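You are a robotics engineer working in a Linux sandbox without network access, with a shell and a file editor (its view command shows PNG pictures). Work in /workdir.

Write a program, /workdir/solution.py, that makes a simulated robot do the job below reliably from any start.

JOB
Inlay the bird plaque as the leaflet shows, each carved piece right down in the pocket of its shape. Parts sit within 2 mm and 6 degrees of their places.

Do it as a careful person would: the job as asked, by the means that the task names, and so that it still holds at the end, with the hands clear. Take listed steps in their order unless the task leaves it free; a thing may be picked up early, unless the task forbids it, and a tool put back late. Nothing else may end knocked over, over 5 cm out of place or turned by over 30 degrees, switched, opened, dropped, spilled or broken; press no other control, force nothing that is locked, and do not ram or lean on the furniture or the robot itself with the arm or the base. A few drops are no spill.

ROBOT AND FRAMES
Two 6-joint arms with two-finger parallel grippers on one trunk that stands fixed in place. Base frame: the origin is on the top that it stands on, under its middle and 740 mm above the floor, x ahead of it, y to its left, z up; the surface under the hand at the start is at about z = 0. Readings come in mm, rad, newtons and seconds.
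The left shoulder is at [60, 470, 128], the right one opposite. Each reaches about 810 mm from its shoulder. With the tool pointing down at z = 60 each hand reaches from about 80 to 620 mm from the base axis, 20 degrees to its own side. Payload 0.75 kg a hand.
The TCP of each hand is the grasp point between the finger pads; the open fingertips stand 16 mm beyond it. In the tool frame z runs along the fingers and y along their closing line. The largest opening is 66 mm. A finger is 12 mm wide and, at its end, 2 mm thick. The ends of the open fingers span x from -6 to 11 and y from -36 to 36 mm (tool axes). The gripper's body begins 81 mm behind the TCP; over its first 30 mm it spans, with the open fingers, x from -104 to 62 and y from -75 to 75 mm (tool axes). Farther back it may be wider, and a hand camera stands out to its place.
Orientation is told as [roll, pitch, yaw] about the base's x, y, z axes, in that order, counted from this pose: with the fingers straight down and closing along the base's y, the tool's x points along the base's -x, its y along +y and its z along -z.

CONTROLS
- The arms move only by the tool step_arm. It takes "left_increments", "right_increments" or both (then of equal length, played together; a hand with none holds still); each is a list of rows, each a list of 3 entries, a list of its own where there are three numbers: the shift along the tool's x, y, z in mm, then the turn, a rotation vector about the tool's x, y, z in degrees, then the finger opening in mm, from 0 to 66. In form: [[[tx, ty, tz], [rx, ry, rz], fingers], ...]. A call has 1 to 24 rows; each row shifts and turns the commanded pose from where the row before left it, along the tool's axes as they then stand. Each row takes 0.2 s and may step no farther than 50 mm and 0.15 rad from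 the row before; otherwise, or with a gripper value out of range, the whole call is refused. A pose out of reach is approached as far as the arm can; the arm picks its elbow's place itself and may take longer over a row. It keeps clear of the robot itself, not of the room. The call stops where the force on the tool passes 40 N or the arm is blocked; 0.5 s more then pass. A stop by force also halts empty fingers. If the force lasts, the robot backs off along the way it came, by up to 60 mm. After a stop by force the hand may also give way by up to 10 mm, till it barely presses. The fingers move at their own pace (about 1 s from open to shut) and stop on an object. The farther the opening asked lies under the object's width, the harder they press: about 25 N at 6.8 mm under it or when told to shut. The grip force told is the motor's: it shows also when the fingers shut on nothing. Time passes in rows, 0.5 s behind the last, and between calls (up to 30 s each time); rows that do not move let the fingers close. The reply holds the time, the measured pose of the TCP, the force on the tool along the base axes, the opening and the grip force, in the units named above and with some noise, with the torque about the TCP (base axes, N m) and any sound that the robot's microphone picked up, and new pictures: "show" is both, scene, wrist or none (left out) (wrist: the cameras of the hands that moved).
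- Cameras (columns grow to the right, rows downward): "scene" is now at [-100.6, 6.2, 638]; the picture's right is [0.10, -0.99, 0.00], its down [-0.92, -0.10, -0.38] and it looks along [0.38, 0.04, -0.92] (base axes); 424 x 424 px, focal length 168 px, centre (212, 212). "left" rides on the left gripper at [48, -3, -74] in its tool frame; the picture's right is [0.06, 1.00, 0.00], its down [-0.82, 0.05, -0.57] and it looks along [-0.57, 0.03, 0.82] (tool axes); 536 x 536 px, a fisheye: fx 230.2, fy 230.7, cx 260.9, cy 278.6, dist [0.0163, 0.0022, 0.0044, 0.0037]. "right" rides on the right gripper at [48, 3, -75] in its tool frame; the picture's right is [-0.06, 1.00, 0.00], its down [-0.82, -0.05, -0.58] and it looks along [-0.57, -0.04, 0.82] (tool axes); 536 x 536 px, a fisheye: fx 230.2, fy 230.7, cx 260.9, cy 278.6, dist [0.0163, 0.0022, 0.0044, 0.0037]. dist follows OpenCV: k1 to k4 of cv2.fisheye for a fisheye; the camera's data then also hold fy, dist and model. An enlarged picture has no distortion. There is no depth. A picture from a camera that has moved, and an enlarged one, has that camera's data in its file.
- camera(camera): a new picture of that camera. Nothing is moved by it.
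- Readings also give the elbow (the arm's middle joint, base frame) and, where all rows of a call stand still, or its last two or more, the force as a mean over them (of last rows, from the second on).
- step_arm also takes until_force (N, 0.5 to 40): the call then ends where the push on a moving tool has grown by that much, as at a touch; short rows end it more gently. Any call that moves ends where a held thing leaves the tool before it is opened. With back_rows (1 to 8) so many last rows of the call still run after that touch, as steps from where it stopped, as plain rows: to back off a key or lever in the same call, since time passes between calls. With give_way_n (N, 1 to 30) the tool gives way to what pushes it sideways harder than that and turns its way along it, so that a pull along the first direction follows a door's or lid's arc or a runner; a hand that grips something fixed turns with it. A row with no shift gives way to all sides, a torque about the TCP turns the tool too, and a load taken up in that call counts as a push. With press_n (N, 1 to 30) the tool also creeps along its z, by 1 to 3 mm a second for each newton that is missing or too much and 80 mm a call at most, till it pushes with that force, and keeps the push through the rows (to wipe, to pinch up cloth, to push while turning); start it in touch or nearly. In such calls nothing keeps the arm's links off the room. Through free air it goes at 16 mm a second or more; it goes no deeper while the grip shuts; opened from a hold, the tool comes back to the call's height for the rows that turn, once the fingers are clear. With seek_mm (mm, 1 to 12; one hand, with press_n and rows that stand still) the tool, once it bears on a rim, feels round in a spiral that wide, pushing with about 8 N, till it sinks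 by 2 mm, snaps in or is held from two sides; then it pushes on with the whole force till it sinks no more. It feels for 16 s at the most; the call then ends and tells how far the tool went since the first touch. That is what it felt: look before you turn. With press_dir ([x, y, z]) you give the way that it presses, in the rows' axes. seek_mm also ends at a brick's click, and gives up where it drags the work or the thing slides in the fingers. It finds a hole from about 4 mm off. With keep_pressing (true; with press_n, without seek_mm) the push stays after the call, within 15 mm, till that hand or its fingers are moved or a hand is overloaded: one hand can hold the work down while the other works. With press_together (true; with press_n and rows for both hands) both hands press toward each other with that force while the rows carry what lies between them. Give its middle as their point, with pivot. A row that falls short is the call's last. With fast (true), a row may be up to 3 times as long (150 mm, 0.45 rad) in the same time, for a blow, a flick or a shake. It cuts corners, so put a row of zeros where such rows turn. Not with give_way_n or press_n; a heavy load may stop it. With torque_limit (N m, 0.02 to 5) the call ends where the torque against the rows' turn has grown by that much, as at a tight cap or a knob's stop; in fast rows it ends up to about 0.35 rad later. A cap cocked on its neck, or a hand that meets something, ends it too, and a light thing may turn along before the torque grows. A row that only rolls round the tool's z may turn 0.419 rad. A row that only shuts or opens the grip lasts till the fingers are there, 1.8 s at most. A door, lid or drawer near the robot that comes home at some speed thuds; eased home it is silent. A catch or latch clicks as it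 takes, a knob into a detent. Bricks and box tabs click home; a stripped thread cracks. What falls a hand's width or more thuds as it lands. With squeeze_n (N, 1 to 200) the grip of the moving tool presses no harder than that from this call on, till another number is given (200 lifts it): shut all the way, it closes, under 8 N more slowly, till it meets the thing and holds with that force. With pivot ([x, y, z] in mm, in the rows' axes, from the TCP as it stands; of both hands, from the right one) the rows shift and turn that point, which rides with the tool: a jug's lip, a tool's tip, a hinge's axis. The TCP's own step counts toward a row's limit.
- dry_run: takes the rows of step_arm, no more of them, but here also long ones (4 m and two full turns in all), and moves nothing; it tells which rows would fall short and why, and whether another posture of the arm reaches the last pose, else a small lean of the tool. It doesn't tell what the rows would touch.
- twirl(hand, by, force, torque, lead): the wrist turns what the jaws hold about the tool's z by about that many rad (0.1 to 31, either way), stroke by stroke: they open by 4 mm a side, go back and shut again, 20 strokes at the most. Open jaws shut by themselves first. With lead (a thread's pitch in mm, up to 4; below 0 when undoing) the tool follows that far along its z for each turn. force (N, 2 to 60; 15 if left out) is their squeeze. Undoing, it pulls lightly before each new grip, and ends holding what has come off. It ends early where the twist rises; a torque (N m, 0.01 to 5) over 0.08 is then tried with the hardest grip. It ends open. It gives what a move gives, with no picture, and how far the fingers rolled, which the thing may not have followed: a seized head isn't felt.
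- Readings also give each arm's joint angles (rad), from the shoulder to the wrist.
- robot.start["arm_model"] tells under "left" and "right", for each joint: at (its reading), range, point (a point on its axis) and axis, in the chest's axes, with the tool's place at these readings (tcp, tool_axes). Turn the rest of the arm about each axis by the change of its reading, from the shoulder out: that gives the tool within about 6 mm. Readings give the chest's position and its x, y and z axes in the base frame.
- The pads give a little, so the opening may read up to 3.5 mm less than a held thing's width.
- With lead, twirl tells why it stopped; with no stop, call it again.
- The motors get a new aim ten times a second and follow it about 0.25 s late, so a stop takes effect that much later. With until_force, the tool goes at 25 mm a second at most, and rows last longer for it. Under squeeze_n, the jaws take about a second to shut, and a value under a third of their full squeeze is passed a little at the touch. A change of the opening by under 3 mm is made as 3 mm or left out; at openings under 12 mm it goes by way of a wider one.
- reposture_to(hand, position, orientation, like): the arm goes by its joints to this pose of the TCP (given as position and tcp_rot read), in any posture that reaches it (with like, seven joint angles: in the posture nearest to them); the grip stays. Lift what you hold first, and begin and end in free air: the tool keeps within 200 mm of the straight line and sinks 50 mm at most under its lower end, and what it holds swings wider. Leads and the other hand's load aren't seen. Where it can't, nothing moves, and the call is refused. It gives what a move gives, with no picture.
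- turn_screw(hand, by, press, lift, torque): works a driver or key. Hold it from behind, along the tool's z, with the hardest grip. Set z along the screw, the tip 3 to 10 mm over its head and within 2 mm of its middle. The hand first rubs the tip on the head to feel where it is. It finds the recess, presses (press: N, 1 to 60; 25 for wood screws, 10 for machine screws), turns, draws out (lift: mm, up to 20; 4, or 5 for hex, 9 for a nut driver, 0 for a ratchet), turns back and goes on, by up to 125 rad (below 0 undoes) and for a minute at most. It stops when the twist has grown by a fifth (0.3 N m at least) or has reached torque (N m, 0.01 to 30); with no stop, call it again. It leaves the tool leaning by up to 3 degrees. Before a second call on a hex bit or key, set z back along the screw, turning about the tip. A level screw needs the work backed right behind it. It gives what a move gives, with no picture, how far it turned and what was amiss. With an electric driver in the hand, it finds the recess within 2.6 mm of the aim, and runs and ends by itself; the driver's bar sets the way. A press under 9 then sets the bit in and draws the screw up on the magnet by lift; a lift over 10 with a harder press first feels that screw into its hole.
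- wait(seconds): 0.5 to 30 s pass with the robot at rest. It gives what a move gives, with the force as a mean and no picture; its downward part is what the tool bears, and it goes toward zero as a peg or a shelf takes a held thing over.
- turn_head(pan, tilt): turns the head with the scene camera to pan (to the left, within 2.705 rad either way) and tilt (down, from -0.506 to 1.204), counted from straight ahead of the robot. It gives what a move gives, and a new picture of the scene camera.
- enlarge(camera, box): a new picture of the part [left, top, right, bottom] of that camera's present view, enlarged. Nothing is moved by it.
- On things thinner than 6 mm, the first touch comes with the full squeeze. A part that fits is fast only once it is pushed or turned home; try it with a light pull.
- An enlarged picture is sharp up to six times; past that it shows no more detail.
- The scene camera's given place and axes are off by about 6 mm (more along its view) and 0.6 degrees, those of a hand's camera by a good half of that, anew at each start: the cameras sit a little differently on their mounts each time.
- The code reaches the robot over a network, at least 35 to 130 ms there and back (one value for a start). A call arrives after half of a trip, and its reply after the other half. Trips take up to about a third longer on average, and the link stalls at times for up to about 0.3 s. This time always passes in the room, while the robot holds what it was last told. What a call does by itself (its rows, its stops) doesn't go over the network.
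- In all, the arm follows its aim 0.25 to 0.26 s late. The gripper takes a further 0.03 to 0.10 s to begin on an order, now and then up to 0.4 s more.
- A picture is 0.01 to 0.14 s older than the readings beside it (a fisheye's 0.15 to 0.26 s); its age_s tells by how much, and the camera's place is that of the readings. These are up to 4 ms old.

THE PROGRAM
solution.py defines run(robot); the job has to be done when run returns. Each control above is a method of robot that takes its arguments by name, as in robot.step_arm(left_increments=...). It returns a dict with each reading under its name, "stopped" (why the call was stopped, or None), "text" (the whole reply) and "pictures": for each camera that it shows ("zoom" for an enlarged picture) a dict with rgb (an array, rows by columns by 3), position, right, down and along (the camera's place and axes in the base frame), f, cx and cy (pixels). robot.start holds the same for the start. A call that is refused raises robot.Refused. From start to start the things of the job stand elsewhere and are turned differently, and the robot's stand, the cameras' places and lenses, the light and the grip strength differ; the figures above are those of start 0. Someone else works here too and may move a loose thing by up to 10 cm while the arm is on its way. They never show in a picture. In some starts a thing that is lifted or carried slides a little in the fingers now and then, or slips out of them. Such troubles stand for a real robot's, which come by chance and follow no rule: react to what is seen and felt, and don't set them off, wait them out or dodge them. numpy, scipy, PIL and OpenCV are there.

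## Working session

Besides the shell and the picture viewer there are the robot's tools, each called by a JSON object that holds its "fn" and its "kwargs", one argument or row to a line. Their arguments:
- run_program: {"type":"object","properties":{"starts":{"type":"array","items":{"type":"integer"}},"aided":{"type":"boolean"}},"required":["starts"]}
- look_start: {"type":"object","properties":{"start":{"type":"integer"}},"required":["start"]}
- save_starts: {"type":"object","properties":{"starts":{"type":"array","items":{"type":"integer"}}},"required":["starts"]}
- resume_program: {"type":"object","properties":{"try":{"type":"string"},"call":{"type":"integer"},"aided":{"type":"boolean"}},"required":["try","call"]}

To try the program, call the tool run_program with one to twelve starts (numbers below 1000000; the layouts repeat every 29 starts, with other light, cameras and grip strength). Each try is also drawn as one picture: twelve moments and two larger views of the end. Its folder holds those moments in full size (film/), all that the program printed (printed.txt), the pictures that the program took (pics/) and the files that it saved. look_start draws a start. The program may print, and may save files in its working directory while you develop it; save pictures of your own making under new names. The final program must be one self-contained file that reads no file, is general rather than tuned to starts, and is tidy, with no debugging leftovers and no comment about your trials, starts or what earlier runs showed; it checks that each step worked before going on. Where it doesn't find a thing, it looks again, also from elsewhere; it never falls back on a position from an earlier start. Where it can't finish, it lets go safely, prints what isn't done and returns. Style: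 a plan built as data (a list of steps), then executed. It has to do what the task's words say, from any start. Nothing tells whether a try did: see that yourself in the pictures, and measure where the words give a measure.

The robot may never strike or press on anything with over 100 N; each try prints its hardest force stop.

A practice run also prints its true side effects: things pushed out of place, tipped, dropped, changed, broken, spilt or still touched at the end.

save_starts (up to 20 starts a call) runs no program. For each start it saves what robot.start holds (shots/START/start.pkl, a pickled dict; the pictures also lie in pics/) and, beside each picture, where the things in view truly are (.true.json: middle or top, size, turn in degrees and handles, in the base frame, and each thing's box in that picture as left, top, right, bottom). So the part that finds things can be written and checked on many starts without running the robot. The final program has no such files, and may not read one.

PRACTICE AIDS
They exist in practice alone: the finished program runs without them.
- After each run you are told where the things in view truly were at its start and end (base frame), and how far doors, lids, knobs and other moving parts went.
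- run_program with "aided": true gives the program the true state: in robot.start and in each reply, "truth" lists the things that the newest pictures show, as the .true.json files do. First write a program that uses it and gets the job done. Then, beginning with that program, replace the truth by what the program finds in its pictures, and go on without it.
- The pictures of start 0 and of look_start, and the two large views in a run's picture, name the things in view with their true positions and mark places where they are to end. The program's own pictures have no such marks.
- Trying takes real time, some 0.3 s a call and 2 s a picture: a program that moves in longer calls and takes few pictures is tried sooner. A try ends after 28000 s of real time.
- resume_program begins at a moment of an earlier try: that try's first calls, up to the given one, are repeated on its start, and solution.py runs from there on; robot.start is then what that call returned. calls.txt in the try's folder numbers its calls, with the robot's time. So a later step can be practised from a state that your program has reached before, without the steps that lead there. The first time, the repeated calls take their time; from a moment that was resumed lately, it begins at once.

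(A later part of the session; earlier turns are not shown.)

```bash
cd /workdir && cat src/g_skills*
```

```text
# ----------------------------------------------------------------------------- what a hand does
# Even when corrected, a hand's readings are a little off, by an amount that changes only slowly with
# its posture. So a thing is taken to be where the hand's camera sees it from the pose that is read,
# and the hand is steered by its readings to that place.

SCALES = (0.88, 0.94, 1.0, 1.06, 1.12)
HOVER = 42.0
# Where a hand looks at the plaque from to learn its offsets: back, toward its own side, yaw and lean.
VANTAGES = ((30, 150, -40, 0), (10, 50, -130, 0), (90, 0, 10, 0), (10, 0, -60, -25))
# Where to aim beside the pocket's apparent place, try by try, along and across the fingers' pads.
FEELERS = ((0, 0), (0, 0), (0.8, 0), (-0.8, 0), (0, 0.7), (0, -0.7), (1.5, 0), (-1.5, 0))


class Trouble(Exception):
    """A step did not work out."""


def require(condition, problem):
    if not condition:
        raise Trouble(problem)


@dataclass
class Held:
    """A piece between the fingers: its pose in the tool's frame, and where and how it was taken."""
    model: Piece
    frame: np.ndarray
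    origin: np.ndarray
    planned: Grip

    @property
    def kind(self):
        return self.model.kind

    @property
    def grip(self):
        return Grip(inv(self.frame), self.planned.width, 0.0)


def holds(hand):
    return hand.held is not None and hand.width > hand.held.planned.width - 5


def keep_turn(model, frame, like):
    """A round piece's pose turned about its axis to agree with another one."""
    return frame @ pose(turn=(0, 0, yaw_of(inv(frame) @ like))) if model.round else frame


def doming(view, frame):
    """How domed the upper face of a berry (camera frame) looks: unlike on its base, shade and sheen vary apart."""
    spots = np.mgrid[-7:7.5:0.5, -7:7.5:0.5].reshape(2, -1).T
    spots = spots[norm(spots, axis=1) < 7.3]
    colours = np.log(3 + view.sample(view.project(carry(frame, at_height(spots, PIECES["berry"].height)))))
    blur = np.exp(-0.5 * norm(spots[:, None] - spots, axis=2) ** 2)
    red, green, _ = (blur @ colours).T / blur.sum(1)
    return np.sqrt(abs(np.linalg.eigvalsh(np.cov(red, green))[0]))


def dark_lip(view, frame):
    """How dark a line runs round the lower end of a berry (camera frame), as it does under the carved top."""
    foot = PIECES["berry"].foot
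    foot = foot[foot.facing(inv(frame)[:3, 3]) > 0.1].moved(frame)
    if len(foot) < 5:
        return 0.0
    offsets = np.linspace(-1.5, 1.5, 61)[:, None] * view.focal[0] / norm(frame[:3, 3])
    red = np.log(3 + view.sample(view.project(foot.points)[:, None] + offsets * view.normals(foot)[:, None])[..., 0])
    return np.median((np.minimum(red[:, :-20], red[:, 20:]) - red[:, 10:-10]).max(1))


def berry_rest(hand):
    """Which way up the held berry is."""
    berry, frame = hand.held.model, inv(hand.camera) @ hand.held.frame
    view = hand.look(carry(hand.tool @ hand.held.frame, berry.middle), berry.radius + 9)
    print("  berry cues %.1f %.2f" % (1000 * doming(view, frame), dark_lip(view, frame))) #dbg
    return RESTS[berry.kind][int(doming(view, frame) - 0.025 * min(dark_lip(view, frame), 0.5) < 0.014)]


def search_piece(hand, expected, guess):
    """The piece that lies within some centimetres of the guess, at any yaw, on any face or leaning; or None.

    Where the picture leaves it open, its top is taken to face the way that was expected.
    """
    view = hand.look(carry(guess, expected.middle), expected.radius + 38)
    reaches = (3, 1.5, 0.8, 0.5)

    def merit(option):
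        model, fit = option
        agrees = (view.pose @ fit.pose @ model.rest)[:3, 2] @ (guess @ expected.rest)[:3, 2] > 0.7
        return fit.support + 0.06 * agrees + 0.02 * (model is expected) - 0.05 * model.leaning

    options = []
    for on_side in (False, True):
        for model in (model for model in RESTS[expected.kind] if model.on_side == on_side):
            top = guess[:3, 3] + (0, 0, model.height)
            overhead = Overhead(view, top, model.radius + 50, 0.8, hand.covers)
            starts = distinct(overhead.match(model, top, 34, yaws_of(model, 7.5), SCALES), 3)
            options += [(model, best_fit(view, model, [start], reaches, (5, 0.06), hand.covers))
                        for start in starts + [guess] * (model is expected)]
        if any(fit.support > CONVINCING for _, fit in options):
            break
    else:
        options = [(model, improve(view, model, fit, (7, *reaches), (5, 0.2), hand.covers))
                   for model, fit in sorted(options, key=merit)[-4:] + options[:2]]
    model, fit = max(options, key=merit)
    note("search " + model.kind, view, model, fit, hand.covers, hand) #dbg
    if fit.support < 0.68:
        return None
    own = view.pose @ fit.pose @ model.rest
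    model, frame = nearest_rest(model.kind, own)
    if model.on_side and expected.on_side and not expected.leaning and tilt_of(own @ inv(expected.rest)) < 30 * DEG:
        model, frame = expected, own @ inv(expected.rest)
    if model.round and expected.round:
        model = expected
    print("  rests", RESTS[model.kind].index(expected), "->", RESTS[model.kind].index(model), [round(max([float(f.support) for m, f in options if m is r] + [0]), 2) for r in RESTS[model.kind]], "tilt", round(tilt_of(frame) / DEG)) #dbg
    return Loose(model, frame)


def refit_piece(hand, model, guess, hidden, tilt=0.06, others=()):
    """Looks closely at a piece that is within some millimetres and degrees of the guess, or else of the others.

    Gives its pose and the share of its edges that the picture bears out.
    """
    view = hand.look(carry(guess, model.middle), model.radius + 9)
    reaches, trust = (4, 2.5, 1.2, 0.7, 0.5), (3, 3, 3, tilt, tilt, 0.15)
    fit = fit_edges(view, model, inv(view.pose) @ guess, reaches[1:], trust, hidden)
    fit = improve(view, model, fit, reaches, trust, hidden)
    if others and fit.support < 0.68:
        other = best_fit(view, model, others, reaches, trust, hidden, CONVINCING)
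        fit = other if other.support > fit.support + 0.1 else fit
    note("refit " + model.kind, view, model, fit, hidden, hand) #dbg
    return keep_turn(model, view.pose @ fit.pose, guess), fit.support


def check_held(hand):
    """Measures anew how the piece sits between the fingers; it may have slid along the pads or swung."""
    held = hand.held
    require(holds(hand), f"the {held.kind} is not between the fingers")
    slides = [hand.tool @ pose(PAD + (x, 0, 0), (0, angle * DEG, 0)) @ pose(-PAD) @ held.frame
              for angle in (0, 15, -15) for x in (7, -7, 14, -14)]
    frame, support = refit_piece(hand, held.model, hand.tool @ held.frame, hand.covers, 0.15, slides)
    require(support > 0.5, f"the {held.kind} does not show between the fingers")
    print("  held", held.kind, round(support, 2), "moved", show(inv(held.frame) @ inv(hand.tool) @ frame), "width", hand.width, round(held.planned.width, 1)) #dbg
    held.frame = inv(hand.tool) @ frame


def sight_plaque(hand, plaque, guess, rough=False):
    """Where the plaque appears to this hand. A rough guess may be off by centimetres."""
    view, trust = hand.look(), (10, 0.08)

    def hidden(points):
        covered = hand.covers(points)
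        if hand.held:
            into = inv(hand.held.frame) @ hand.camera
            covered |= hand.held.model.hides(carry(into, points), into[:3, 3], 1.5)
        return covered

    fit = fit_edges(view, plaque, inv(view.pose) @ guess, (3, 1.5, 1), trust, hidden)
    if rough or fit.support < 0.7:
        top = carry(guess, plaque.middle)
        yaws = yaw_of(guess) + np.arange(-12, 13, 1.5) * DEG
        matches = Overhead(view, top, 200, 2, hidden).match(plaque, top, 45, yaws, SCALES)
        starts = [view.pose @ fit.pose] + [frame for _, frame in matches[:7]]
        fit = best_fit(view, plaque, starts, (6, 3, 1.5, 1), trust, hidden, CONVINCING)
        fit = improve(view, plaque, fit, (5, 3, 1.5, 1), trust, hidden)
    note("plaque", view, plaque, fit, hidden, hand) #dbg
    require(fit.support > 0.6 and fit.count > 50, "the plaque is not where it was")
    return view.pose @ fit.pose


def calibrate(hand, table):
    """Learns how the camera sits on the hand, then the arm's offsets from several looks at the plaque."""
    require(any(hand.shift(height) and hand.calibrate_camera() for height in (0, -60, -60)),
            "the fingertips do not show")
    sign, sightings = SIDES[hand.side], []
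    for back, aside, yaw, lean in VANTAGES:
        tool = (flat_pose(*(table.frame[:2, 3] + (-back, sign * aside)), 110, sign * yaw * DEG)
                @ TOOL_DOWN @ pose(turn=(0, lean * DEG, 0)))
        require(hand.travel(tool, 110, WIDEST), "the hand was stopped")
        seen = sight_plaque(hand, table.plaque, table.frame, rough=True)
        sightings.append((hand.reading, inv(hand.tool) @ seen))
        hand.calibrate_arm(sightings, table.frame)


def pick(hand, table, piece, grip, frame):
    """Takes a loose piece with this grip; frame is the piece's pose that the grip refers to.

    Where the piece proves to lie otherwise than thought, it notes that and takes nothing.
    """
    model, askew = piece.model, tilt_of(piece.frame) - tilt_of(frame)
    steepest = tilt_of(frame) if askew > DEG else np.pi
    grip.failures += 1
    require(hand.travel(raised(frame @ grip.tool, HOVER), TRAVEL_HEIGHT, WIDEST), "the hand was stopped on its way")
    found = search_piece(hand, model, piece.frame)
    if found is None or table.is_hollow(found.frame) or table.is_inlaid(found):
        table.mistaken.append(piece)
        raise Trouble(f"the {piece.kind} is not where it was")
    seen = keep_turn(found.model, table.rested(found.frame, hand.eye, found.model, piece), frame)
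    lying = levelled(seen, found.model, steepest)
    print("  seen", piece.kind, show(inv(frame) @ seen)) #dbg
    if found.model is not model or norm(turn_of(inv(frame) @ lying)) > 15 * DEG:
        piece.model, piece.frame, piece.merit = found.model, levelled(seen, found.model), 1.0
        grip.failures -= 1
        return
    stopped = f"the hand was stopped at the {piece.kind}"
    require(hand.settle(lying @ raised(grip.tool, 19), 2.0, opening=grip.width + PICK_GAP + 12 * askew), stopped)
    seen, support = refit_piece(hand, model, seen, hand.covers)
    seen = table.rested(seen, hand.eye, model, piece)
    require(support > 0.55 and norm(turn_of(inv(lying) @ levelled(seen, model, steepest))) < 20 * DEG,
            f"the {piece.kind} is not where it was")
    lying = levelled(seen, model, steepest)
    above, goal = lying @ raised(grip.tool, 12), lying @ grip.tool
    print("  over grip", show(inv(raised(goal, 19)) @ hand.tool)) #dbg
    if not (hand.settle(above, 2.0, 3) and hand.settle(goal, 1.2) and apart(hand.tool, goal) < 5):
        table.setbacks.append((goal, BLOCKED))
        raise Trouble(stopped)
    print("  at grip", show(inv(goal) @ hand.tool)) #dbg
    hand.play([hand.aim] * 2, 0)
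    table.loose = [other for other in table.loose if other is not piece]
    off = inv(hand.tool) @ seen @ grip.tool
    between_pads = pose(off[:3, 3] * (1, 0, 1), turn_of(off) * (0, 1, 0)) @ inv(grip.tool)
    hand.held = Held(model, between_pads, lying, grip)
    try:
        require(hand.shift(24), f"the {piece.kind} could not be lifted")
        check_held(hand)
    except Trouble:
        table.setbacks.append((goal, SLIPPED))
        raise
    if model.round:
        hand.held.model = berry_rest(hand)
    grip.failures -= 1


def let_go(hand):
    """Opens the fingers a little, draws them up clear of the piece and opens them wide."""
    hand.play([hand.aim] * 2, hand.width + RELEASE_GAP)
    hand.held = None
    clear = raised(hand.tool, 20)
    hand.nudge(raised(hand.tool, 8))
    hand.settle(clear, 3.0, 3)
    hand.play([hand.aim], WIDEST)


def set_down(hand, table, frame):
    """Stands the held piece at this pose. The arm is soft enough to be aimed a little too low."""
    model = hand.held.model
    goal = frame @ inv(hand.held.frame)
    stopped = f"the hand was stopped with the {model.kind}"
    require(hand.travel(raised(goal, 35), TRAVEL_HEIGHT) and hand.settle(raised(goal, 11), 2.0, 4), stopped)
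    for height in (8, 5, 2, -1, -4):
        require(hand.nudge(raised(goal, max(height, hand.tool[2, 3] - goal[2, 3] - 3))), stopped)
    print("  set down", show(inv(goal) @ hand.tool)) #dbg
    let_go(hand)
    table.loose.append(Loose(model, frame))


def tumble(hand, table, frame):
    """Touches the held piece down on its edge, at this leaning pose, and lays it over.

    The lower finger is drawn out from under it while the upper one wipes it on its way.
    """
    model = hand.held.model
    goal = frame @ inv(hand.held.frame)
    away = -unit(goal[:3, 2] * (1, 1, 0))
    spot = carry(frame, model.middle) + 8 * away
    stopped = f"the hand was stopped with the {model.kind}"
    require(hand.travel(raised(goal, 35), TRAVEL_HEIGHT) and hand.settle(raised(goal, 8), 2.0, 4), stopped)
    require(hand.nudge(raised(goal, 4)) and hand.settle(goal, 1.5, 2), stopped)
    print("  touch", show(inv(goal) @ hand.tool), (hand.tool - goal)[:3, 3].round(1)) #dbg
    hand.play([hand.aim] * 2, hand.width + 5.5)
    hand.held = None
    for distance, height in ((7, 0), (14, 0), (24, 3), (40, 8)):
        hand.nudge(pose(distance * away + (0, 0, height)) @ goal)
    hand.shift(40)
    fall = pose(turn=(np.pi / 2 - ROLL) * np.cross((0, 0, 1), away))
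    model, fallen = nearest_rest(model.kind, fall @ frame @ model.rest)
    table.loose.append(Loose(model, flat_pose(*spot[:2], table.ground(spot), yaw_of(fallen))))


def insert(hand, table, frame):
    """Lowers the held piece into the pocket at this pose. Gives where the plaque then appears.

    Should something be in the way, it must be found again: so sightings there are no longer distrusted.
    """
    held = hand.held
    table.mistaken = [miss for miss in table.mistaken if apart(miss.frame, frame, 0) > 40]
    place = inv(table.frame) @ frame
    stopped = f"the hand was stopped with the {held.kind}"

    def check_grip():
        check_held(hand)
        require(strain(table, hand.side, frame @ inv(held.frame), 0) < np.inf, f"the {held.kind} has slid too far")

    goal = frame @ inv(held.frame)
    require(hand.travel(raised(goal, max(HOVER, TRAVEL_HEIGHT - 10 - goal[2, 3])), TRAVEL_HEIGHT), stopped)
    check_grip()
    seen = sight_plaque(hand, table.plaque, table.frame)
    print("  plaque seen", show(inv(table.frame @ place) @ seen @ place)) #dbg
    require(hand.settle(seen @ place @ raised(inv(held.frame), 26), 2.0, 2), stopped)
    seen = sight_plaque(hand, table.plaque, seen)
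    for feeler in FEELERS:
        require(hand.settle(seen @ place @ raised(inv(held.frame), 12), 1.5, 3), stopped)
        check_grip()
        aside = pose((held.frame[:3, :3].T @ (*feeler, 0)) * (1, 1, 0))
        seen, height = lower(hand, table.plaque, seen, place @ aside)
        if height < POCKET_DEPTH - 2.5:
            return seen
        require(height < POCKET_DEPTH + 4, f"something is in the {held.kind}'s way")
    held.planned.failures += 1
    raise Trouble(f"the {held.kind} does not go into its pocket")


def lower(hand, plaque, seen, place):
    """One try at the pocket, in short steps, each made only when the piece is in line.

    Gives where the plaque appears, and how high the piece has remained over the pocket's floor.
    """
    model = hand.held.model
    foot = at_height(model.outline, 0)
    lowest, idle = np.inf, 0
    for step in range(24):
        require(holds(hand), f"the {model.kind} is not between the fingers")
        if step % 3 == 0:
            seen = sight_plaque(hand, plaque, seen)
        off = inv(seen @ place) @ hand.tool @ hand.held.frame
        height = off[2, 3]
        astray = norm((carry(off, foot) - foot)[:, :2], axis=1).max()
        print("  lower", step, show(off), "astray %.2f" % astray, idle) #dbg
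        if height < lowest - 0.4:
            lowest, idle = height, 0
        if height < 0.7 or idle > 3:
            break
        if height < POCKET_DEPTH - 3:
            aim = flat_pose(*off[:2, 3], max(height - 2, -0.7), yaw_of(off))
        elif astray < 0.6 + 0.03 * step or height < POCKET_DEPTH - 1.5:
            aim = pose((0, 0, height - 2))
        else:
            aim = pose((0, 0, max(POCKET_DEPTH + 1, height - 3)))
        idle += height - aim[2, 3] > 1.3
        require(hand.nudge(seen @ place @ aim @ inv(hand.held.frame)), f"the hand was stopped with the {model.kind}")
    return seen, height


def check_seated(hand, plaque, pocket, seen):
    """Looks at the piece in a doubtful pocket, and lifts the doubt if it is right down."""
    model, place = PIECES[kind_of(pocket)], plaque.place_of(pocket)
    seen = sight_plaque(hand, plaque, seen)
    cover = plaque.cover(pocket, inv(hand.tool @ hand.camera) @ seen)
    found, support = refit_piece(hand, model, seen @ place, lambda points: cover(points) | hand.covers(points))
    frame = inv(seen) @ found
    off = inv(place) @ frame
    print("RESULT", pocket, show(off), round(support, 2), "t", hand.reply["clock"]) #dbg
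    resting = slid(frame, carry(inv(seen), hand.eye), model, place[2, 3])
    if support > 0.68 and abs(off[2, 3]) < 2.3 and tilt_of(off) < 4 * DEG and apart(resting, place, model.radius) < 2.2:
        plaque.filled[pocket] = resting
        plaque.doubtful.discard(pocket)
```

```bash
cd /workdir && cat dev/t8.py dev/lib.py dev/show.py dev/x_berry.py dev/build.sh dev/final.sh; ls runs | tail -20
```

```text
import sys; sys.path.insert(0,'/workdir/dev')
exec(open('/workdir/dev/lib.py').read())
import show as SH, types
def slides(tool, frame):
    pads=pose(Fingers.TIP-(0,0,4))
    return [tool @ pads @ pose((x,0,0),(0,t*DEG,0)) @ inv(pads) @ frame for t in (0,15,-15) for x in (7,-7,14,-14)]
ims=[];labs=[]
for d in sorted(glob.glob('/workdir/runs/0[23]*/log.pkl')):
    run=d.split('/')[3]
    if run[:3] not in sys.argv[1:]: continue
    try: C,N,_=SH.load(run)
    except Exception as e: continue
    for n in N:
        h=n['hand']
        if not(n['what'].startswith('refit') and h and h['held'] and n["support"]<0.68): continue
        kind,frame=h['held']; k=int(n['tag'].split('_')[0])
        view=View(SH.pic(run,k)); view.pose=n['cam']; tool=view.pose@inv(h['camera'])
        hidden=lambda P: Fingers(h['width']).hides(carry(h['camera'],P),h['camera'][:3,3])
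        model=max(RESTS[kind],key=lambda m:-abs(judge(view,m,n['pose'],hidden).count-n['count'])+0.1*m.upright)
        t=time.time()
        f=best_fit(view,model,slides(tool,frame),(4,2.5,1.2,0.7,0.5),(3,3,3,.15,.15,.15),hidden,CONVINCING)
        off=inv(tool)@view.pose@f.pose@inv(frame); p=Fingers.TIP-(0,0,4)
        print(run,k,kind,RESTS[kind].index(model),'%.2f -> %.2f'%(n['support'],f.support),(carry(off,p)-p).round(),(turn_of(off)/DEG).round(),'%.1fs'%(time.time()-t))
        if f.support>n['support']+0.05: ims.append(draw(view,model,f.pose,hidden=hidden,up=2)); labs.append(f'{run} {k}')
    SH.load.cache_clear()
if ims: mont(ims[:12],4,380,labels=labs[:12])
import glob,pickle,sys,time
for f in sorted(glob.glob('/workdir/src/[a-y]_*.py')): exec(compile(open(f).read(),f,'exec'))
sys.path.insert(0,'/workdir/dev')
from mont import mont
np.set_printoptions(precision=2,suppress=True,linewidth=220)
def draw(view,model,T,im=None,col=(255,255,0),hidden=None,gain=1.3,up=1):
    if im is None: im=cv2.resize(np.clip(view.rgb[...,::-1]*gain,0,255).astype(np.uint8),None,fx=up,fy=up,interpolation=cv2.INTER_CUBIC)
    P=model.edges(inv(T)[:3,3]).moved(T).points
    if hidden: P=P[~hidden(P)]
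    for u,v in (view.project(P)+.5)*up-.5:
        if abs(u)<5000 and abs(v)<5000: cv2.circle(im,(int(u*16),int(v*16)),10,col,-1,cv2.LINE_AA,4)
    return im
def note(*a,**k): pass
def peek(hand): pass
"""show.py cols size RUN n n ... RUN n ... : pictures with the recorded fits drawn (np = plain)"""
import sys,pickle,glob,cv2,numpy as np,functools
sys.path.insert(0,'/workdir/dev')
from mont import mont
@functools.cache
def load(run):
    C,N=pickle.load(open(f'/workdir/runs/{run}/log.pkl','rb'))
    P=[p for n,k,o in C for p in o.get('pictures',{}).values()]
    fs=sorted((f for f in glob.glob(f'/workdir/runs/{run}/pics/*.png') if '/000_' not in f),key=lambda f:int(f.split('/')[-1].split('_')[0]))
    return C,N,{int(p['tag'].split('_')[0]):(p,f) for p,f in zip(P,fs)}
def pic(run,n):
    p,f=load(run)[2][n]; return dict(p,rgb=cv2.imread(f)[...,::-1].copy())
def picture(run,n,up=2,plain=False):
    im=pic(run,n)['rgb'][...,::-1]; g=min(2.2,150/max(30,np.percentile(im,70)))
    im=cv2.resize(np.clip(im*g,0,255).astype(np.uint8),None,fx=up,fy=up,interpolation=cv2.INTER_CUBIC); lab=f'{run[4:]} {n}'
    for k,N in enumerate([N for N in load(run)[1] if N['tag'] and int(N['tag'].split('_')[0])==n]):
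        lab+=' %s %.2f'%(N['what'],N['support'])
        if not plain:
          for u,v in (N['px']+.5)*up-.5:
            if abs(u)<5000 and abs(v)<5000: cv2.circle(im,(int(u*16),int(v*16)),18,[(255,255,0),(255,0,255),(0,255,0)][k%3],-1,cv2.LINE_AA,4)
    return im,lab
if __name__=='__main__':
    cols,size=int(sys.argv[1]),int(sys.argv[2]); ims=[];labs=[]
    for a in sys.argv[3:]:
        if 'start' in a: run=a; continue
        im,l=picture(run,int(a.rstrip('p')),plain=a.endswith('p')); ims.append(im); labs.append(l)
    mont(ims,cols,size,labels=labs)
_insert = insert; RNG = []; COUNT = Counter()
NAMES = {}
def insert(hand, table, frame):
    if not RNG: RNG.append(np.random.default_rng(int(abs(hand.robot.start["left_position"][0]) * 1000) + SEED))
    rng, key = RNG[0], tuple((inv(table.frame) @ frame)[:3, 3].round(-1))
    COUNT[key] += 1
    if COUNT[key] <= 3:
        goal = frame @ inv(hand.held.frame); a = rng.uniform(0, 6.3)
        hand.travel(pose(rng.uniform(4, 8) * np.array([np.cos(a), np.sin(a), 0])) @ raised(goal, rng.uniform(25, 55)), TRAVEL_HEIGHT)
        hand.play([hand.aim] * 2, hand.width + 6); hand.held = None
        print("DROP berry")
        raise Trouble("DROPPED berry")
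    return _insert(hand, table, frame)
_search = search_piece
def search_piece(hand, expected, guess):
    found = _search(hand, expected, guess)
    things = hand.robot.calls[-1][2].get("truth", [])
    mine = sorted(((round(norm(np.array(x["centre"][:2]) - guess[:2, 3])), x["tilt"], x["centre"]) for x in things if x["name"] == NAMES.get(expected.kind, expected.kind)))
    print("  TRUTH", mine[:1], "" if found else "NONE"); NOTES[-1]["truth"] = mine[:1]
    return found
SEED, SHARE = 5, 0.5
BERRIES = [(Job.inlay, (p,), 24) for p in ("upper berry", "lower berry")]
PLAN = PLAN[:2] + BERRIES + [(Job.look_over, (True,), 2)] + BERRIES
#!/bin/bash
cd /workdir; cat src/[a-y]_*.py "$@" dev/dbg.py > solution.py; python3 -m py_compile solution.py
#!/bin/bash
cd /workdir; cat src/[a-y]_*.py | grep -v '#dbg$' > solution.py; python3 -m py_compile solution.py; wc -l solution.py; grep -n 'dbg\|note(\|peek(\|show(' solution.py | grep -v 'self.note(\|def note('
030_start128
031_start129
031_start130
031_start131
031_start132
031_start133
031_start134
031_start135
031_start136
031_start137
031_start138
031_start139
031_start140
032_start10
032_start19
032_start27
032_start7
033_start10
033_start3
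033_start7
```

```bash
cd /workdir && cat dev/dbg.py; cat dev/ev.sh dev/lg.sh dev/ends.py dev/meas.py
```

```text
import os, pickle, time
NOTES = []
if "peek" not in globals():
    def peek(hand): pass
def show(T):
    return "[%.2f %.2f %.2f | %.1f %.1f %.1f]" % (*T[:3, 3], *turn_of(T) / DEG)
def note(what, view, model, fit, hidden=None, hand=None):
    P = model.edges(inv(fit.pose)[:3, 3]).moved(fit.pose).points
    if hidden: P = P[~hidden(P)]
    NOTES.append(dict(what=what, tag=view.tag, px=view.project(P).astype(np.float32), support=fit.support, count=fit.count, pose=fit.pose, cam=view.pose,
                      filled=dict(getattr(model, "filled", {})),
                      hand=hand and dict(side=hand.side, camera=hand.camera, width=hand.width, held=hand.held and (hand.held.kind, hand.held.frame))))
    print("  fit", what, view.tag, "%.2f" % fit.support, fit.count)
class Recorder:
    def __init__(self, robot):
        self._r = robot; self.start = robot.start; self.Refused = robot.Refused; self.calls = []
        for k, p in self.start["pictures"].items(): p["tag"] = "000_" + k
    def __getattr__(self, name):
        def call(**kw):
            o = getattr(self._r, name)(**kw)
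            for k, p in o.get("pictures", {}).items(): p["tag"] = "%03d_%s" % (len(self.calls) + 1, k)
            self.calls.append((name, kw, {k: ({n: {a: b for a, b in p.items() if a != "rgb"} for n, p in v.items()} if k == "pictures" else v) for k, v in o.items()}))
            return o
        return call
_view_init = View.__init__
def _init(self, picture):
    _view_init(self, picture); self.tag = picture.get("tag")
View.__init__ = _init
_run = run
def run(robot):
    import builtins, traceback
    log = open("log.txt", "w"); real = builtins.print; rec = Recorder(robot)
    def say(*a, **k):
        real("#%d" % len(rec.calls), *a, file=log, flush=True)
        if str(a[0]).startswith(("Not done", "Done", "The ")) or str(a[0]).startswith(("STOP", "Looking")) and "SEED" not in globals(): real("#%d" % len(rec.calls), *a)
    globals()["print"] = say
    try:
        _run(rec)
    except Exception:
        traceback.print_exc(file=log); raise
    finally:
        pickle.dump((rec.calls, NOTES), open("log.pkl", "wb")); log.close()
#!/bin/bash
# ev.sh RUN from to : the main events
awk -v a=$2 -v b=$3 '{n=substr($1,2)+0} n>=a&&n<=b' runs/$1/log.txt | grep "grip [lr]\|rests\|TRUTH\|tumble\|relay\|Looking\|=====\|DROP \|fell short\|STOP\|RESULT\|^#[0-9]* survey" | sed 's/^\(#[0-9]*\) survey .*array([^)]*)\], /\1 survey /; s/\[[0-9., ]*\] tilt/tilt/' | cut -c1-${4:-150}
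lg () 
{ 
    awk -v a=$2 -v b=$3 '{n=substr($1,2)+0} n>=a&&n<=b' runs/$1/log.txt | grep -v "cand\|fit survey\|fit plaque" | cut -c1-${4:-130}
}
import glob, sys, json, cv2, numpy as np
run=sys.argv[1]; only=sys.argv[2:]; ims=[]
for d in sorted(glob.glob(f'/workdir/runs/{run}_start*'),key=lambda d:int(d.split('start')[-1])):
    if only and d.split('start')[-1] not in only: continue
    for f in sorted(glob.glob(d+'/pics/*_zoom.png'),key=lambda p:-int(p.split('/')[-1].split('_')[0])):
        if json.load(open(f[:-4]+'.json'))['position'][2]>550: break
    im=cv2.resize(cv2.imread(f),(380,380),interpolation=cv2.INTER_AREA); cv2.putText(im,d.split('start')[-1],(5,20),0,0.7,(0,255,255),2); ims.append(im)
ims+=[np.zeros_like(ims[0])]*(-len(ims)%4)
cv2.imwrite('/workdir/pics/ends.png',np.vstack([np.hstack(ims[i:i+4]) for i in range(0,len(ims),4)]))
import numpy as np, sys
sys.path.insert(0,'/workdir')
import solution as S
def measure(T):
    kinds=["body","wing","tail","branch"]+["long leaf"]*3+["short leaf"]*3+["berry"]*2; rel={}
    for st,t in T.items():
        r=[list(map(float,x.split())) for x in t.split('|')]; px,py,pa=r[0]
        for k,(x,y,z,a) in zip(kinds,r[1:]):
            c,s=np.cos(np.radians(pa)),np.sin(np.radians(pa)); u=(c*(x-px)+s*(y-py), -s*(x-px)+c*(y-py))
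            n=min((n for n in S.POCKETS if S.kind_of(n)==k),key=lambda n:np.hypot(u[0]-S.POCKETS[n][1],u[1]-S.POCKETS[n][2]))
            rel.setdefault(n,[]).append((*u,z,(a-pa+180)%360-180))
    for n,v in rel.items():
        v=np.array(v); m=v.mean(0)
        print(f"{n:18}",len(v),m.round(1),'max dev mm %.1f'%np.hypot(*(v-m)[:,:2].T).max(),'' if 'berry' in n else 'deg %.1f'%np.abs(v-m)[:,3].max(), sorted(set(v[:,2].tolist())))
```

```bash
cd /workdir && dev/ev.sh 033_start3 230 330 190; lg(){ awk -v a=$2 -v b=$3 '{n=substr($1,2)+0} n>=a&&n<=b' runs/$1/log.txt | grep -v "fit survey\|fit plaque" | cut -c1-170; }; lg 033_start3 258 290
```

```text
#232 DROP berry
#232 Looking again: DROPPED berry.
#237 survey (array([340.,   7.]), 86) [array([343., 302.]), array([ 344., -263.])] [('wing', 0, [400.0, 245.0, 6.0], 0.55), ('long leaf', 0, [389.0, -340.0, 6.0], 0.53), ('long leaf', 0, [39
#237 survey (array([340.,   7.]), 86) [array([343., 302.]), array([ 344., -263.])] [('wing', 0, [400.0, 245.0, 6.0], 0.55), ('long leaf', 0, [389.0, -340.0, 6.0], 0.53), ('long leaf', 0, [39
#237  grip right 1.2 20 width 18 at [425. -17.  24.] berry 0
#239   rests 0 -> 0 tilt 0
#239   TRUTH [(11, 0, [436.0, -17.0, 33.0])] 
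#259 DROP berry
#259 Looking again: DROPPED berry.
#264 survey (array([340.,   7.]), 86) [array([343., 302.]), array([ 344., -263.])] [('wing', 0, [400.0, 245.0, 6.0], 0.55), ('long leaf', 0, [389.0, -340.0, 6.0], 0.53), ('long leaf', 0, [39
#264 survey (array([340.,   7.]), 86) [array([343., 302.]), array([ 344., -263.])] [('wing', 0, [400.0, 245.0, 6.0], 0.55), ('long leaf', 0, [389.0, -340.0, 6.0], 0.53), ('long leaf', 0, [39
#264  grip right 10.5 10 width 17 at [413.  -6.  24.] berry 2
#267   TRUTH [(13, 58, [426.0, -9.0, 30.0])] NONE
#267 Looking again: the berry is not where it was.
#273 survey (array([340.,   7.]), 86) [array([343., 302.]), array([ 344., -263.])] [('wing', 0, [400.0, 245.0, 6.0], 0.56), ('long leaf', 0, [389.0, -340.0, 6.0], 0.53), ('long leaf', 0, [39
#273 survey (array([340.,   7.]), 86) [array([343., 302.]), array([ 344., -263.])] [('wing', 0, [400.0, 245.0, 6.0], 0.56), ('long leaf', 0, [389.0, -340.0, 6.0], 0.53), ('long leaf', 0, [39
#273  grip right 10.5 10 width 17 at [413.  -6.  24.] berry 2
#275   TRUTH [(13, 58, [426.0, -9.0, 30.0])] NONE
#275 Looking again: the berry is not where it was.
#280 survey (array([340.,   7.]), 86) [array([343., 302.]), array([ 344., -263.])] [('wing', 0, [400.0, 245.0, 6.0], 0.56), ('long leaf', 0, [389.0, -340.0, 6.0], 0.53), ('long leaf', 0, [39
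#280 survey (array([340.,   7.]), 86) [array([343., 302.]), array([ 344., -263.])] [('wing', 0, [400.0, 245.0, 6.0], 0.56), ('long leaf', 0, [389.0, -340.0, 6.0], 0.53), ('long leaf', 0, [39
#282 survey (array([340.,   7.]), 86) [array([343., 302.]), array([ 344., -263.])] [('wing', 0, [400.0, 245.0, 6.0], 0.56), ('long leaf', 0, [389.0, -340.0, 6.0], 0.53), ('long leaf', 0, [39
#282 survey (array([340.,   7.]), 86) [array([343., 302.]), array([ 344., -263.])] [('wing', 0, [400.0, 245.0, 6.0], 0.56), ('long leaf', 0, [389.0, -340.0, 6.0], 0.53), ('long leaf', 0, [39
#284 survey (array([340.,   7.]), 86) [array([343., 302.]), array([ 344., -263.])] [('wing', 0, [400.0, 245.0, 6.0], 0.56), ('long leaf', 0, [389.0, -340.0, 6.0], 0.53), ('long leaf', 0, [39
#284 survey (array([340.,   7.]), 86) [array([343., 302.]), array([ 344., -263.])] [('wing', 0, [400.0, 245.0, 6.0], 0.56), ('long leaf', 0, [389.0, -340.0, 6.0], 0.53), ('long leaf', 0, [39
#284  grip left 10.7 10 width 17 at [413. -10.  24.] berry 2
#286   TRUTH [(13, 58, [426.0, -9.0, 30.0])] NONE
#286 Looking again: the berry is not where it was.
#291 survey (array([340.,   7.]), 86) [array([343., 302.]), array([ 344., -263.])] [('wing', 0, [400.0, 245.0, 6.0], 0.56), ('long leaf', 0, [389.0, -340.0, 6.0], 0.53), ('long leaf', 0, [39
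#291 survey (array([340.,   7.]), 86) [array([343., 302.]), array([ 344., -263.])] [('wing', 0, [400.0, 245.0, 6.0], 0.56), ('long leaf', 0, [389.0, -340.0, 6.0], 0.53), ('long leaf', 0, [39
#293 survey (array([340.,   7.]), 86) [array([343., 302.]), array([ 344., -263.])] [('wing', 0, [400.0, 245.0, 6.0], 0.56), ('long leaf', 0, [389.0, -340.0, 6.0], 0.53), ('long leaf', 0, [39
#293 survey (array([340.,   7.]), 86) [array([343., 302.]), array([ 344., -263.])] [('wing', 0, [400.0, 245.0, 6.0], 0.56), ('long leaf', 0, [389.0, -340.0, 6.0], 0.53), ('long leaf', 0, [39
#295 survey (array([340.,   7.]), 86) [array([343., 302.]), array([ 344., -263.])] [('wing', 0, [400.0, 245.0, 6.0], 0.56), ('long leaf', 0, [389.0, -340.0, 6.0], 0.53), ('long leaf', 0, [39
#295 survey (array([340.,   7.]), 86) [array([343., 302.]), array([ 344., -263.])] [('wing', 0, [400.0, 245.0, 6.0], 0.56), ('long leaf', 0, [389.0, -340.0, 6.0], 0.53), ('long leaf', 0, [39
#297 survey (array([340.,   7.]), 86) [array([343., 302.]), array([ 344., -263.])] [('wing', 0, [400.0, 245.0, 6.0], 0.56), ('long leaf', 0, [389.0, -340.0, 6.0], 0.53), ('long leaf', 0, [39
#297 survey (array([340.,   7.]), 86) [array([343., 302.]), array([ 344., -263.])] [('wing', 0, [400.0, 245.0, 6.0], 0.56), ('long leaf', 0, [389.0, -340.0, 6.0], 0.53), ('long leaf', 0, [39
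#301 survey (array([340.,   7.]), 86) [array([343., 302.]), array([ 344., -263.])] [('wing', 0, [400.0, 245.0, 6.0], 0.56), ('long leaf', 0, [389.0, -340.0, 6.0], 0.53), ('long leaf', 0, [39
#301 survey (array([340.,   7.]), 86) [array([343., 302.]), array([ 344., -263.])] [('wing', 0, [400.0, 245.0, 6.0], 0.56), ('long leaf', 0, [389.0, -340.0, 6.0], 0.53), ('long leaf', 0, [39
#303 survey (array([340.,   7.]), 86) [array([343., 302.]), array([ 344., -263.])] [('wing', 0, [400.0, 245.0, 6.0], 0.56), ('long leaf', 0, [389.0, -340.0, 6.0], 0.53), ('long leaf', 0, [39
#303 survey (array([340.,   7.]), 86) [array([343., 302.]), array([ 344., -263.])] [('wing', 0, [400.0, 245.0, 6.0], 0.56), ('long leaf', 0, [389.0, -340.0, 6.0], 0.53), ('long leaf', 0, [39
#305 survey (array([340.,   7.]), 86) [array([343., 302.]), array([ 344., -263.])] [('wing', 0, [400.0, 245.0, 6.0], 0.56), ('long leaf', 0, [389.0, -340.0, 6.0], 0.53), ('long leaf', 0, [39
#305 survey (array([340.,   7.]), 86) [array([343., 302.]), array([ 344., -263.])] [('wing', 0, [400.0, 245.0, 6.0], 0.56), ('long leaf', 0, [389.0, -340.0, 6.0], 0.53), ('long leaf', 0, [39
#305 Looking again: no berry is to be seen.
#310 survey (array([340.,   7.]), 86) [array([343., 302.]), array([ 344., -263.])] [('wing', 0, [400.0, 245.0, 6.0], 0.55), ('long leaf', 0, [389.0, -340.0, 6.0], 0.53), ('long leaf', 0, [39
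#310 survey (array([340.,   7.]), 86) [array([343., 302.]), array([ 344., -263.])] [('wing', 0, [400.0, 245.0, 6.0], 0.55), ('long leaf', 0, [389.0, -340.0, 6.0], 0.53), ('long leaf', 0, [39
#312 survey (array([340.,   7.]), 86) [array([343., 302.]), array([ 344., -263.])] [('wing', 0, [400.0, 245.0, 6.0], 0.55), ('long leaf', 0, [389.0, -340.0, 6.0], 0.53), ('long leaf', 0, [39
#312 survey (array([340.,   7.]), 86) [array([343., 302.]), array([ 344., -263.])] [('wing', 0, [400.0, 245.0, 6.0], 0.55), ('long leaf', 0, [389.0, -340.0, 6.0], 0.53), ('long leaf', 0, [39
#314 survey (array([340.,   7.]), 86) [array([343., 302.]), array([ 344., -263.])] [('wing', 0, [400.0, 245.0, 6.0], 0.55), ('long leaf', 0, [389.0, -340.0, 6.0], 0.53), ('long leaf', 0, [39
#314 survey (array([340.,   7.]), 86) [array([343., 302.]), array([ 344., -263.])] [('wing', 0, [400.0, 245.0, 6.0], 0.55), ('long leaf', 0, [389.0, -340.0, 6.0], 0.53), ('long leaf', 0, [39
#316 survey (array([340.,   7.]), 86) [array([343., 302.]), array([ 344., -263.])] [('wing', 0, [400.0, 245.0, 6.0], 0.55), ('long leaf', 0, [389.0, -340.0, 6.0], 0.53), ('long leaf', 0, [39
#316 survey (array([340.,   7.]), 86) [array([343., 302.]), array([ 344., -263.])] [('wing', 0, [400.0, 245.0, 6.0], 0.55), ('long leaf', 0, [389.0, -340.0, 6.0], 0.53), ('long leaf', 0, [39
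#320 survey (array([340.,   7.]), 86) [array([343., 302.]), array([ 344., -263.])] [('wing', 0, [400.0, 245.0, 6.0], 0.55), ('long leaf', 0, [389.0, -340.0, 6.0], 0.53), ('long leaf', 0, [39
#320 survey (array([340.,   7.]), 86) [array([343., 302.]), array([ 344., -263.])] [('wing', 0, [400.0, 245.0, 6.0], 0.55), ('long leaf', 0, [389.0, -340.0, 6.0], 0.53), ('long leaf', 0, [39
#322 survey (array([340.,   7.]), 86) [array([343., 302.]), array([ 344., -263.])] [('wing', 0, [400.0, 245.0, 6.0], 0.55), ('long leaf', 0, [389.0, -340.0, 6.0], 0.53), ('long leaf', 0, [39
#322 survey (array([340.,   7.]), 86) [array([343., 302.]), array([ 344., -263.])] [('wing', 0, [400.0, 245.0, 6.0], 0.55), ('long leaf', 0, [389.0, -340.0, 6.0], 0.53), ('long leaf', 0, [39
#324 survey (array([340.,   7.]), 86) [array([343., 302.]), array([ 344., -263.])] [('wing', 0, [400.0, 245.0, 6.0], 0.55), ('long leaf', 0, [389.0, -340.0, 6.0], 0.53), ('long leaf', 0, [39
#324 survey (array([340.,   7.]), 86) [array([343., 302.]), array([ 344., -263.])] [('wing', 0, [400.0, 245.0, 6.0], 0.55), ('long leaf', 0, [389.0, -340.0, 6.0], 0.53), ('long leaf', 0, [39
#324 Looking again: no berry is to be seen.
#329 survey (array([340.,   7.]), 86) [array([343., 302.]), array([ 344., -263.])] [('wing', 0, [400.0, 245.0, 6.0], 0.55), ('long leaf', 0, [389.0, -340.0, 6.0], 0.53), ('long leaf', 0, [39
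#329 survey (array([340.,   7.]), 86) [array([343., 302.]), array([ 344., -263.])] [('wing', 0, [400.0, 245.0, 6.0], 0.55), ('long leaf', 0, [389.0, -340.0, 6.0], 0.53), ('long leaf', 0, [39
#259 DROP berry
#259 Looking again: DROPPED berry.
#264    cand body [389. 350.   6.] 0.89 0.57 0.65 0
#264    cand wing [400. 245.   6.] 0.99 0.75 0.75 0
#264    cand wing [308. 233.   6.] 0.51 0.47 0.43 0
#264    cand wing [400. 245.   6.] 0.99 0.67 0.74 0
#264    cand wing [305. 234.   6.] 0.46 0.48 0.41 0
#264    cand tail [391. 239.   6.] 0.66 0.63 0.53 0
#264    cand tail [315. 235.   6.] 0.95 0.74 0.70 0
#264    cand tail [401. 248.   6.] 0.55 0.49 0.61 0
#264    cand tail [315. 235.   6.] 0.95 0.74 0.69 0
#264    cand tail [411.  -8.  24.] 0.55 0.42 0.43 0
#264    cand branch [271. 352.   6.] 1.00 0.72 0.58 0
#264    cand long leaf [ 390. -188.    6.] 0.96 0.76 0.67 0
#264    cand long leaf [ 389. -340.    6.] 0.97 0.77 0.73 0
#264    cand long leaf [ 390. -188.    6.] 0.96 0.76 0.66 0
#264    cand long leaf [ 390. -264.    6.] 0.96 0.76 0.69 0
#264    cand short leaf [ 286. -188.    6.] 0.92 0.74 0.68 0
#264    cand short leaf [ 326. -493.    0.] 0.54 0.27 0.53 0
#264    cand short leaf [ 286. -340.    6.] 0.97 0.73 0.66 0
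#264    cand short leaf [ 286. -264.    6.] 0.94 0.74 0.66 0
#264    cand short leaf [ 286. -188.    6.] 0.91 0.74 0.68 0
#264    cand short leaf [ 237. -481.    0.] 0.71 0.32 0.40 0
#264    cand berry [412. 257.   6.] 0.65 0.54 0.61 0
#264    cand berry [323. 233.   6.] 0.73 0.53 0.56 0
#264    cand berry [400. 250.   6.] 0.52 0.42 0.50 0
#264    cand berry [310. 237.   6.] 0.55 0.53 0.56 0
#264    cand berry [410.  -6.  24.] 0.53 0.40 0.45 0
#264    cand berry [410. -13.  24.] 0.78 0.19 0.40 0
#264 survey (array([340.,   7.]), 86) [array([343., 302.]), array([ 344., -263.])] [('wing', 0, [400.0, 245.0, 6.0], 0.55), ('long leaf', 0, [389.0, -340.0, 6.0], 0.53), 
#264    cand berry [410.  -6.  24.] 0.56 0.42 0.44 1
#264    cand berry [413.  -6.  24.] 0.76 0.54 0.52 2
#264    cand berry [416. -13.  24.] 0.69 0.21 0.43 1
#264    cand berry [414. -13.  24.] 0.82 0.24 0.42 2
#264 survey (array([340.,   7.]), 86) [array([343., 302.]), array([ 344., -263.])] [('wing', 0, [400.0, 245.0, 6.0], 0.55), ('long leaf', 0, [389.0, -340.0, 6.0], 0.53), 
#264  grip right 10.5 10 width 17 at [413.  -6.  24.] berry 2
#267   fit search berry 267_zoom 0.60 29
#267   TRUTH [(13, 58, [426.0, -9.0, 30.0])] NONE
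#267 Looking again: the berry is not where it was.
#273    cand body [389. 350.   6.] 0.88 0.57 0.65 0
#273    cand wing [400. 245.   6.] 1.00 0.75 0.75 0
#273    cand wing [308. 233.   6.] 0.58 0.47 0.43 0
#273    cand wing [400. 245.   6.] 0.99 0.67 0.75 0
#273    cand wing [324. 239.   6.] 0.51 0.48 0.41 0
#273    cand tail [391. 239.   6.] 0.70 0.63 0.53 0
#273    cand tail [315. 235.   6.] 0.95 0.74 0.70 0
#273    cand tail [401. 248.   6.] 0.56 0.48 0.61 0
#273    cand tail [315. 235.   6.] 0.95 0.74 0.68 0
#273    cand branch [271. 352.   6.] 1.00 0.72 0.58 0
#273    cand long leaf [ 390. -188.    6.] 0.96 0.76 0.67 0
#273    cand long leaf [ 389. -340.    6.] 0.97 0.77 0.73 0
#273    cand long leaf [ 390. -188.    6.] 0.96 0.76 0.66 0
#273    cand long leaf [ 390. -264.    6.] 0.96 0.76 0.69 0
#273    cand short leaf [ 286. -188.    6.] 0.92 0.74 0.68 0
#273    cand short leaf [ 326. -494.    0.] 0.55 0.27 0.52 0
#273    cand short leaf [ 286. -340.    6.] 0.97 0.73 0.67 0
#273    cand short leaf [ 286. -264.    6.] 0.93 0.73 0.66 0
#273    cand short leaf [ 286. -188.    6.] 0.91 0.74 0.68 0
#273    cand short leaf [ 236. -480.    0.] 0.60 0.32 0.41 0
#273    cand berry [412. 257.   6.] 0.65 0.51 0.61 0
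#273    cand berry [323. 233.   6.] 0.73 0.53 0.56 0
#273    cand berry [405. 253.   6.] 0.48 0.38 0.55 0
#273    cand berry [398. 249.   6.] 0.62 0.42 0.47 0
#273    cand berry [310. 237.   6.] 0.55 0.53 0.56 0
#273    cand berry [410.  -6.  24.] 0.51 0.41 0.45 0
#273    cand berry [410. -13.  24.] 0.81 0.19 0.40 0
#273 survey (array([340.,   7.]), 86) [array([343., 302.]), array([ 344., -263.])] [('wing', 0, [400.0, 245.0, 6.0], 0.56), ('long leaf', 0, [389.0, -340.0, 6.0], 0.53), 
#273    cand berry [410.  -6.  24.] 0.52 0.42 0.44 1
#273    cand berry [413.  -6.  24.] 0.74 0.53 0.51 2
#273    cand berry [416. -13.  24.] 0.69 0.20 0.43 1
#273    cand berry [414. -13.  24.] 0.82 0.24 0.42 2
#273 survey (array([340.,   7.]), 86) [array([343., 302.]), array([ 344., -263.])] [('wing', 0, [400.0, 245.0, 6.0], 0.56), ('long leaf', 0, [389.0, -340.0, 6.0], 0.53), 
#273  grip right 10.5 10 width 17 at [413.  -6.  24.] berry 2
#275   fit search berry 275_zoom 0.59 39
#275   TRUTH [(13, 58, [426.0, -9.0, 30.0])] NONE
#275 Looking again: the berry is not where it was.
#280    cand body [389. 350.   6.] 0.88 0.57 0.65 0
#280    cand wing [400. 245.   6.] 1.00 0.75 0.75 0
#280    cand wing [308. 233.   6.] 0.53 0.47 0.43 0
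#280    cand wing [400. 245.   6.] 0.99 0.67 0.75 0
#280    cand wing [308. 234.   6.] 0.41 0.47 0.41 0
#280    cand tail [391. 239.   6.] 0.69 0.62 0.53 0
#280    cand tail [315. 235.   6.] 0.95 0.74 0.70 0
#280    cand tail [401. 248.   6.] 0.56 0.48 0.61 0
#280    cand tail [315. 235.   6.] 0.95 0.74 0.69 0
#280    cand branch [271. 352.   6.] 1.00 0.72 0.58 0
#280    cand long leaf [ 390. -188.    6.] 0.96 0.76 0.67 0
#280    cand long leaf [ 389. -340.    6.] 0.97 0.77 0.73 0
#280    cand long leaf [ 390. -188.    6.] 0.96 0.76 0.66 0
#280    cand long leaf [ 390. -264.    6.] 0.96 0.76 0.69 0
#280    cand short leaf [ 286. -188.    6.] 0.92 0.74 0.68 0
#280    cand short leaf [ 326. -494.    0.] 0.55 0.27 0.52 0
#280    cand short leaf [ 286. -340.    6.] 0.97 0.73 0.67 0
#280    cand short leaf [ 286. -264.    6.] 0.94 0.73 0.66 0
#280    cand short leaf [ 286. -188.    6.] 0.92 0.74 0.68 0
#280    cand short leaf [ 237. -481.    0.] 0.66 0.32 0.41 0
#280    cand berry [412. 257.   6.] 0.65 0.54 0.61 0
#280    cand berry [323. 233.   6.] 0.67 0.52 0.55 0
#280    cand berry [400. 250.   6.] 0.52 0.42 0.51 0
#280    cand berry [311. 237.   6.] 0.51 0.52 0.57 0
#280    cand berry [410.  -6.  24.] 0.50 0.41 0.45 0
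#280    cand berry [410. -13.  24.] 0.78 0.19 0.40 0
#280 survey (array([340.,   7.]), 86) [array([343., 302.]), array([ 344., -263.])] [('wing', 0, [400.0, 245.0, 6.0], 0.56), ('long leaf', 0, [389.0, -340.0, 6.0], 0.53), 
#280    cand berry [410.  -6.  24.] 0.55 0.43 0.44 1
#280    cand berry [413.  -6.  24.] 0.78 0.53 0.52 2
#280    cand berry [416. -13.  24.] 0.69 0.21 0.42 1
#280    cand berry [414. -14.  24.] 0.82 0.23 0.41 2
#280 survey (array([340.,   7.]), 86) [array([343., 302.]), array([ 344., -263.])] [('wing', 0, [400.0, 245.0, 6.0], 0.56), ('long leaf', 0, [389.0, -340.0, 6.0], 0.53), 
#282 survey (array([340.,   7.]), 86) [array([343., 302.]), array([ 344., -263.])] [('wing', 0, [400.0, 245.0, 6.0], 0.56), ('long leaf', 0, [389.0, -340.0, 6.0], 0.53), 
#282 survey (array([340.,   7.]), 86) [array([343., 302.]), array([ 344., -263.])] [('wing', 0, [400.0, 245.0, 6.0], 0.56), ('long leaf', 0, [389.0, -340.0, 6.0], 0.53), 
#284    cand berry [412. -12.  24.] 0.52 0.44 0.55 0
#284 survey (array([340.,   7.]), 86) [array([343., 302.]), array([ 344., -263.])] [('wing', 0, [400.0, 245.0, 6.0], 0.56), ('long leaf', 0, [389.0, -340.0, 6.0], 0.53), 
#284    cand berry [414. -13.  24.] 0.45 0.42 0.55 1
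#284    cand berry [413. -10.  24.] 0.76 0.55 0.65 2
#284 survey (array([340.,   7.]), 86) [array([343., 302.]), array([ 344., -263.])] [('wing', 0, [400.0, 245.0, 6.0], 0.56), ('long leaf', 0, [389.0, -340.0, 6.0], 0.53), 
#284  grip left 10.7 10 width 17 at [413. -10.  24.] berry 2
#286   fit search berry 286_zoom 0.65 33
#286   TRUTH [(13, 58, [426.0, -9.0, 30.0])] NONE
#286 Looking again: the berry is not where it was.
```

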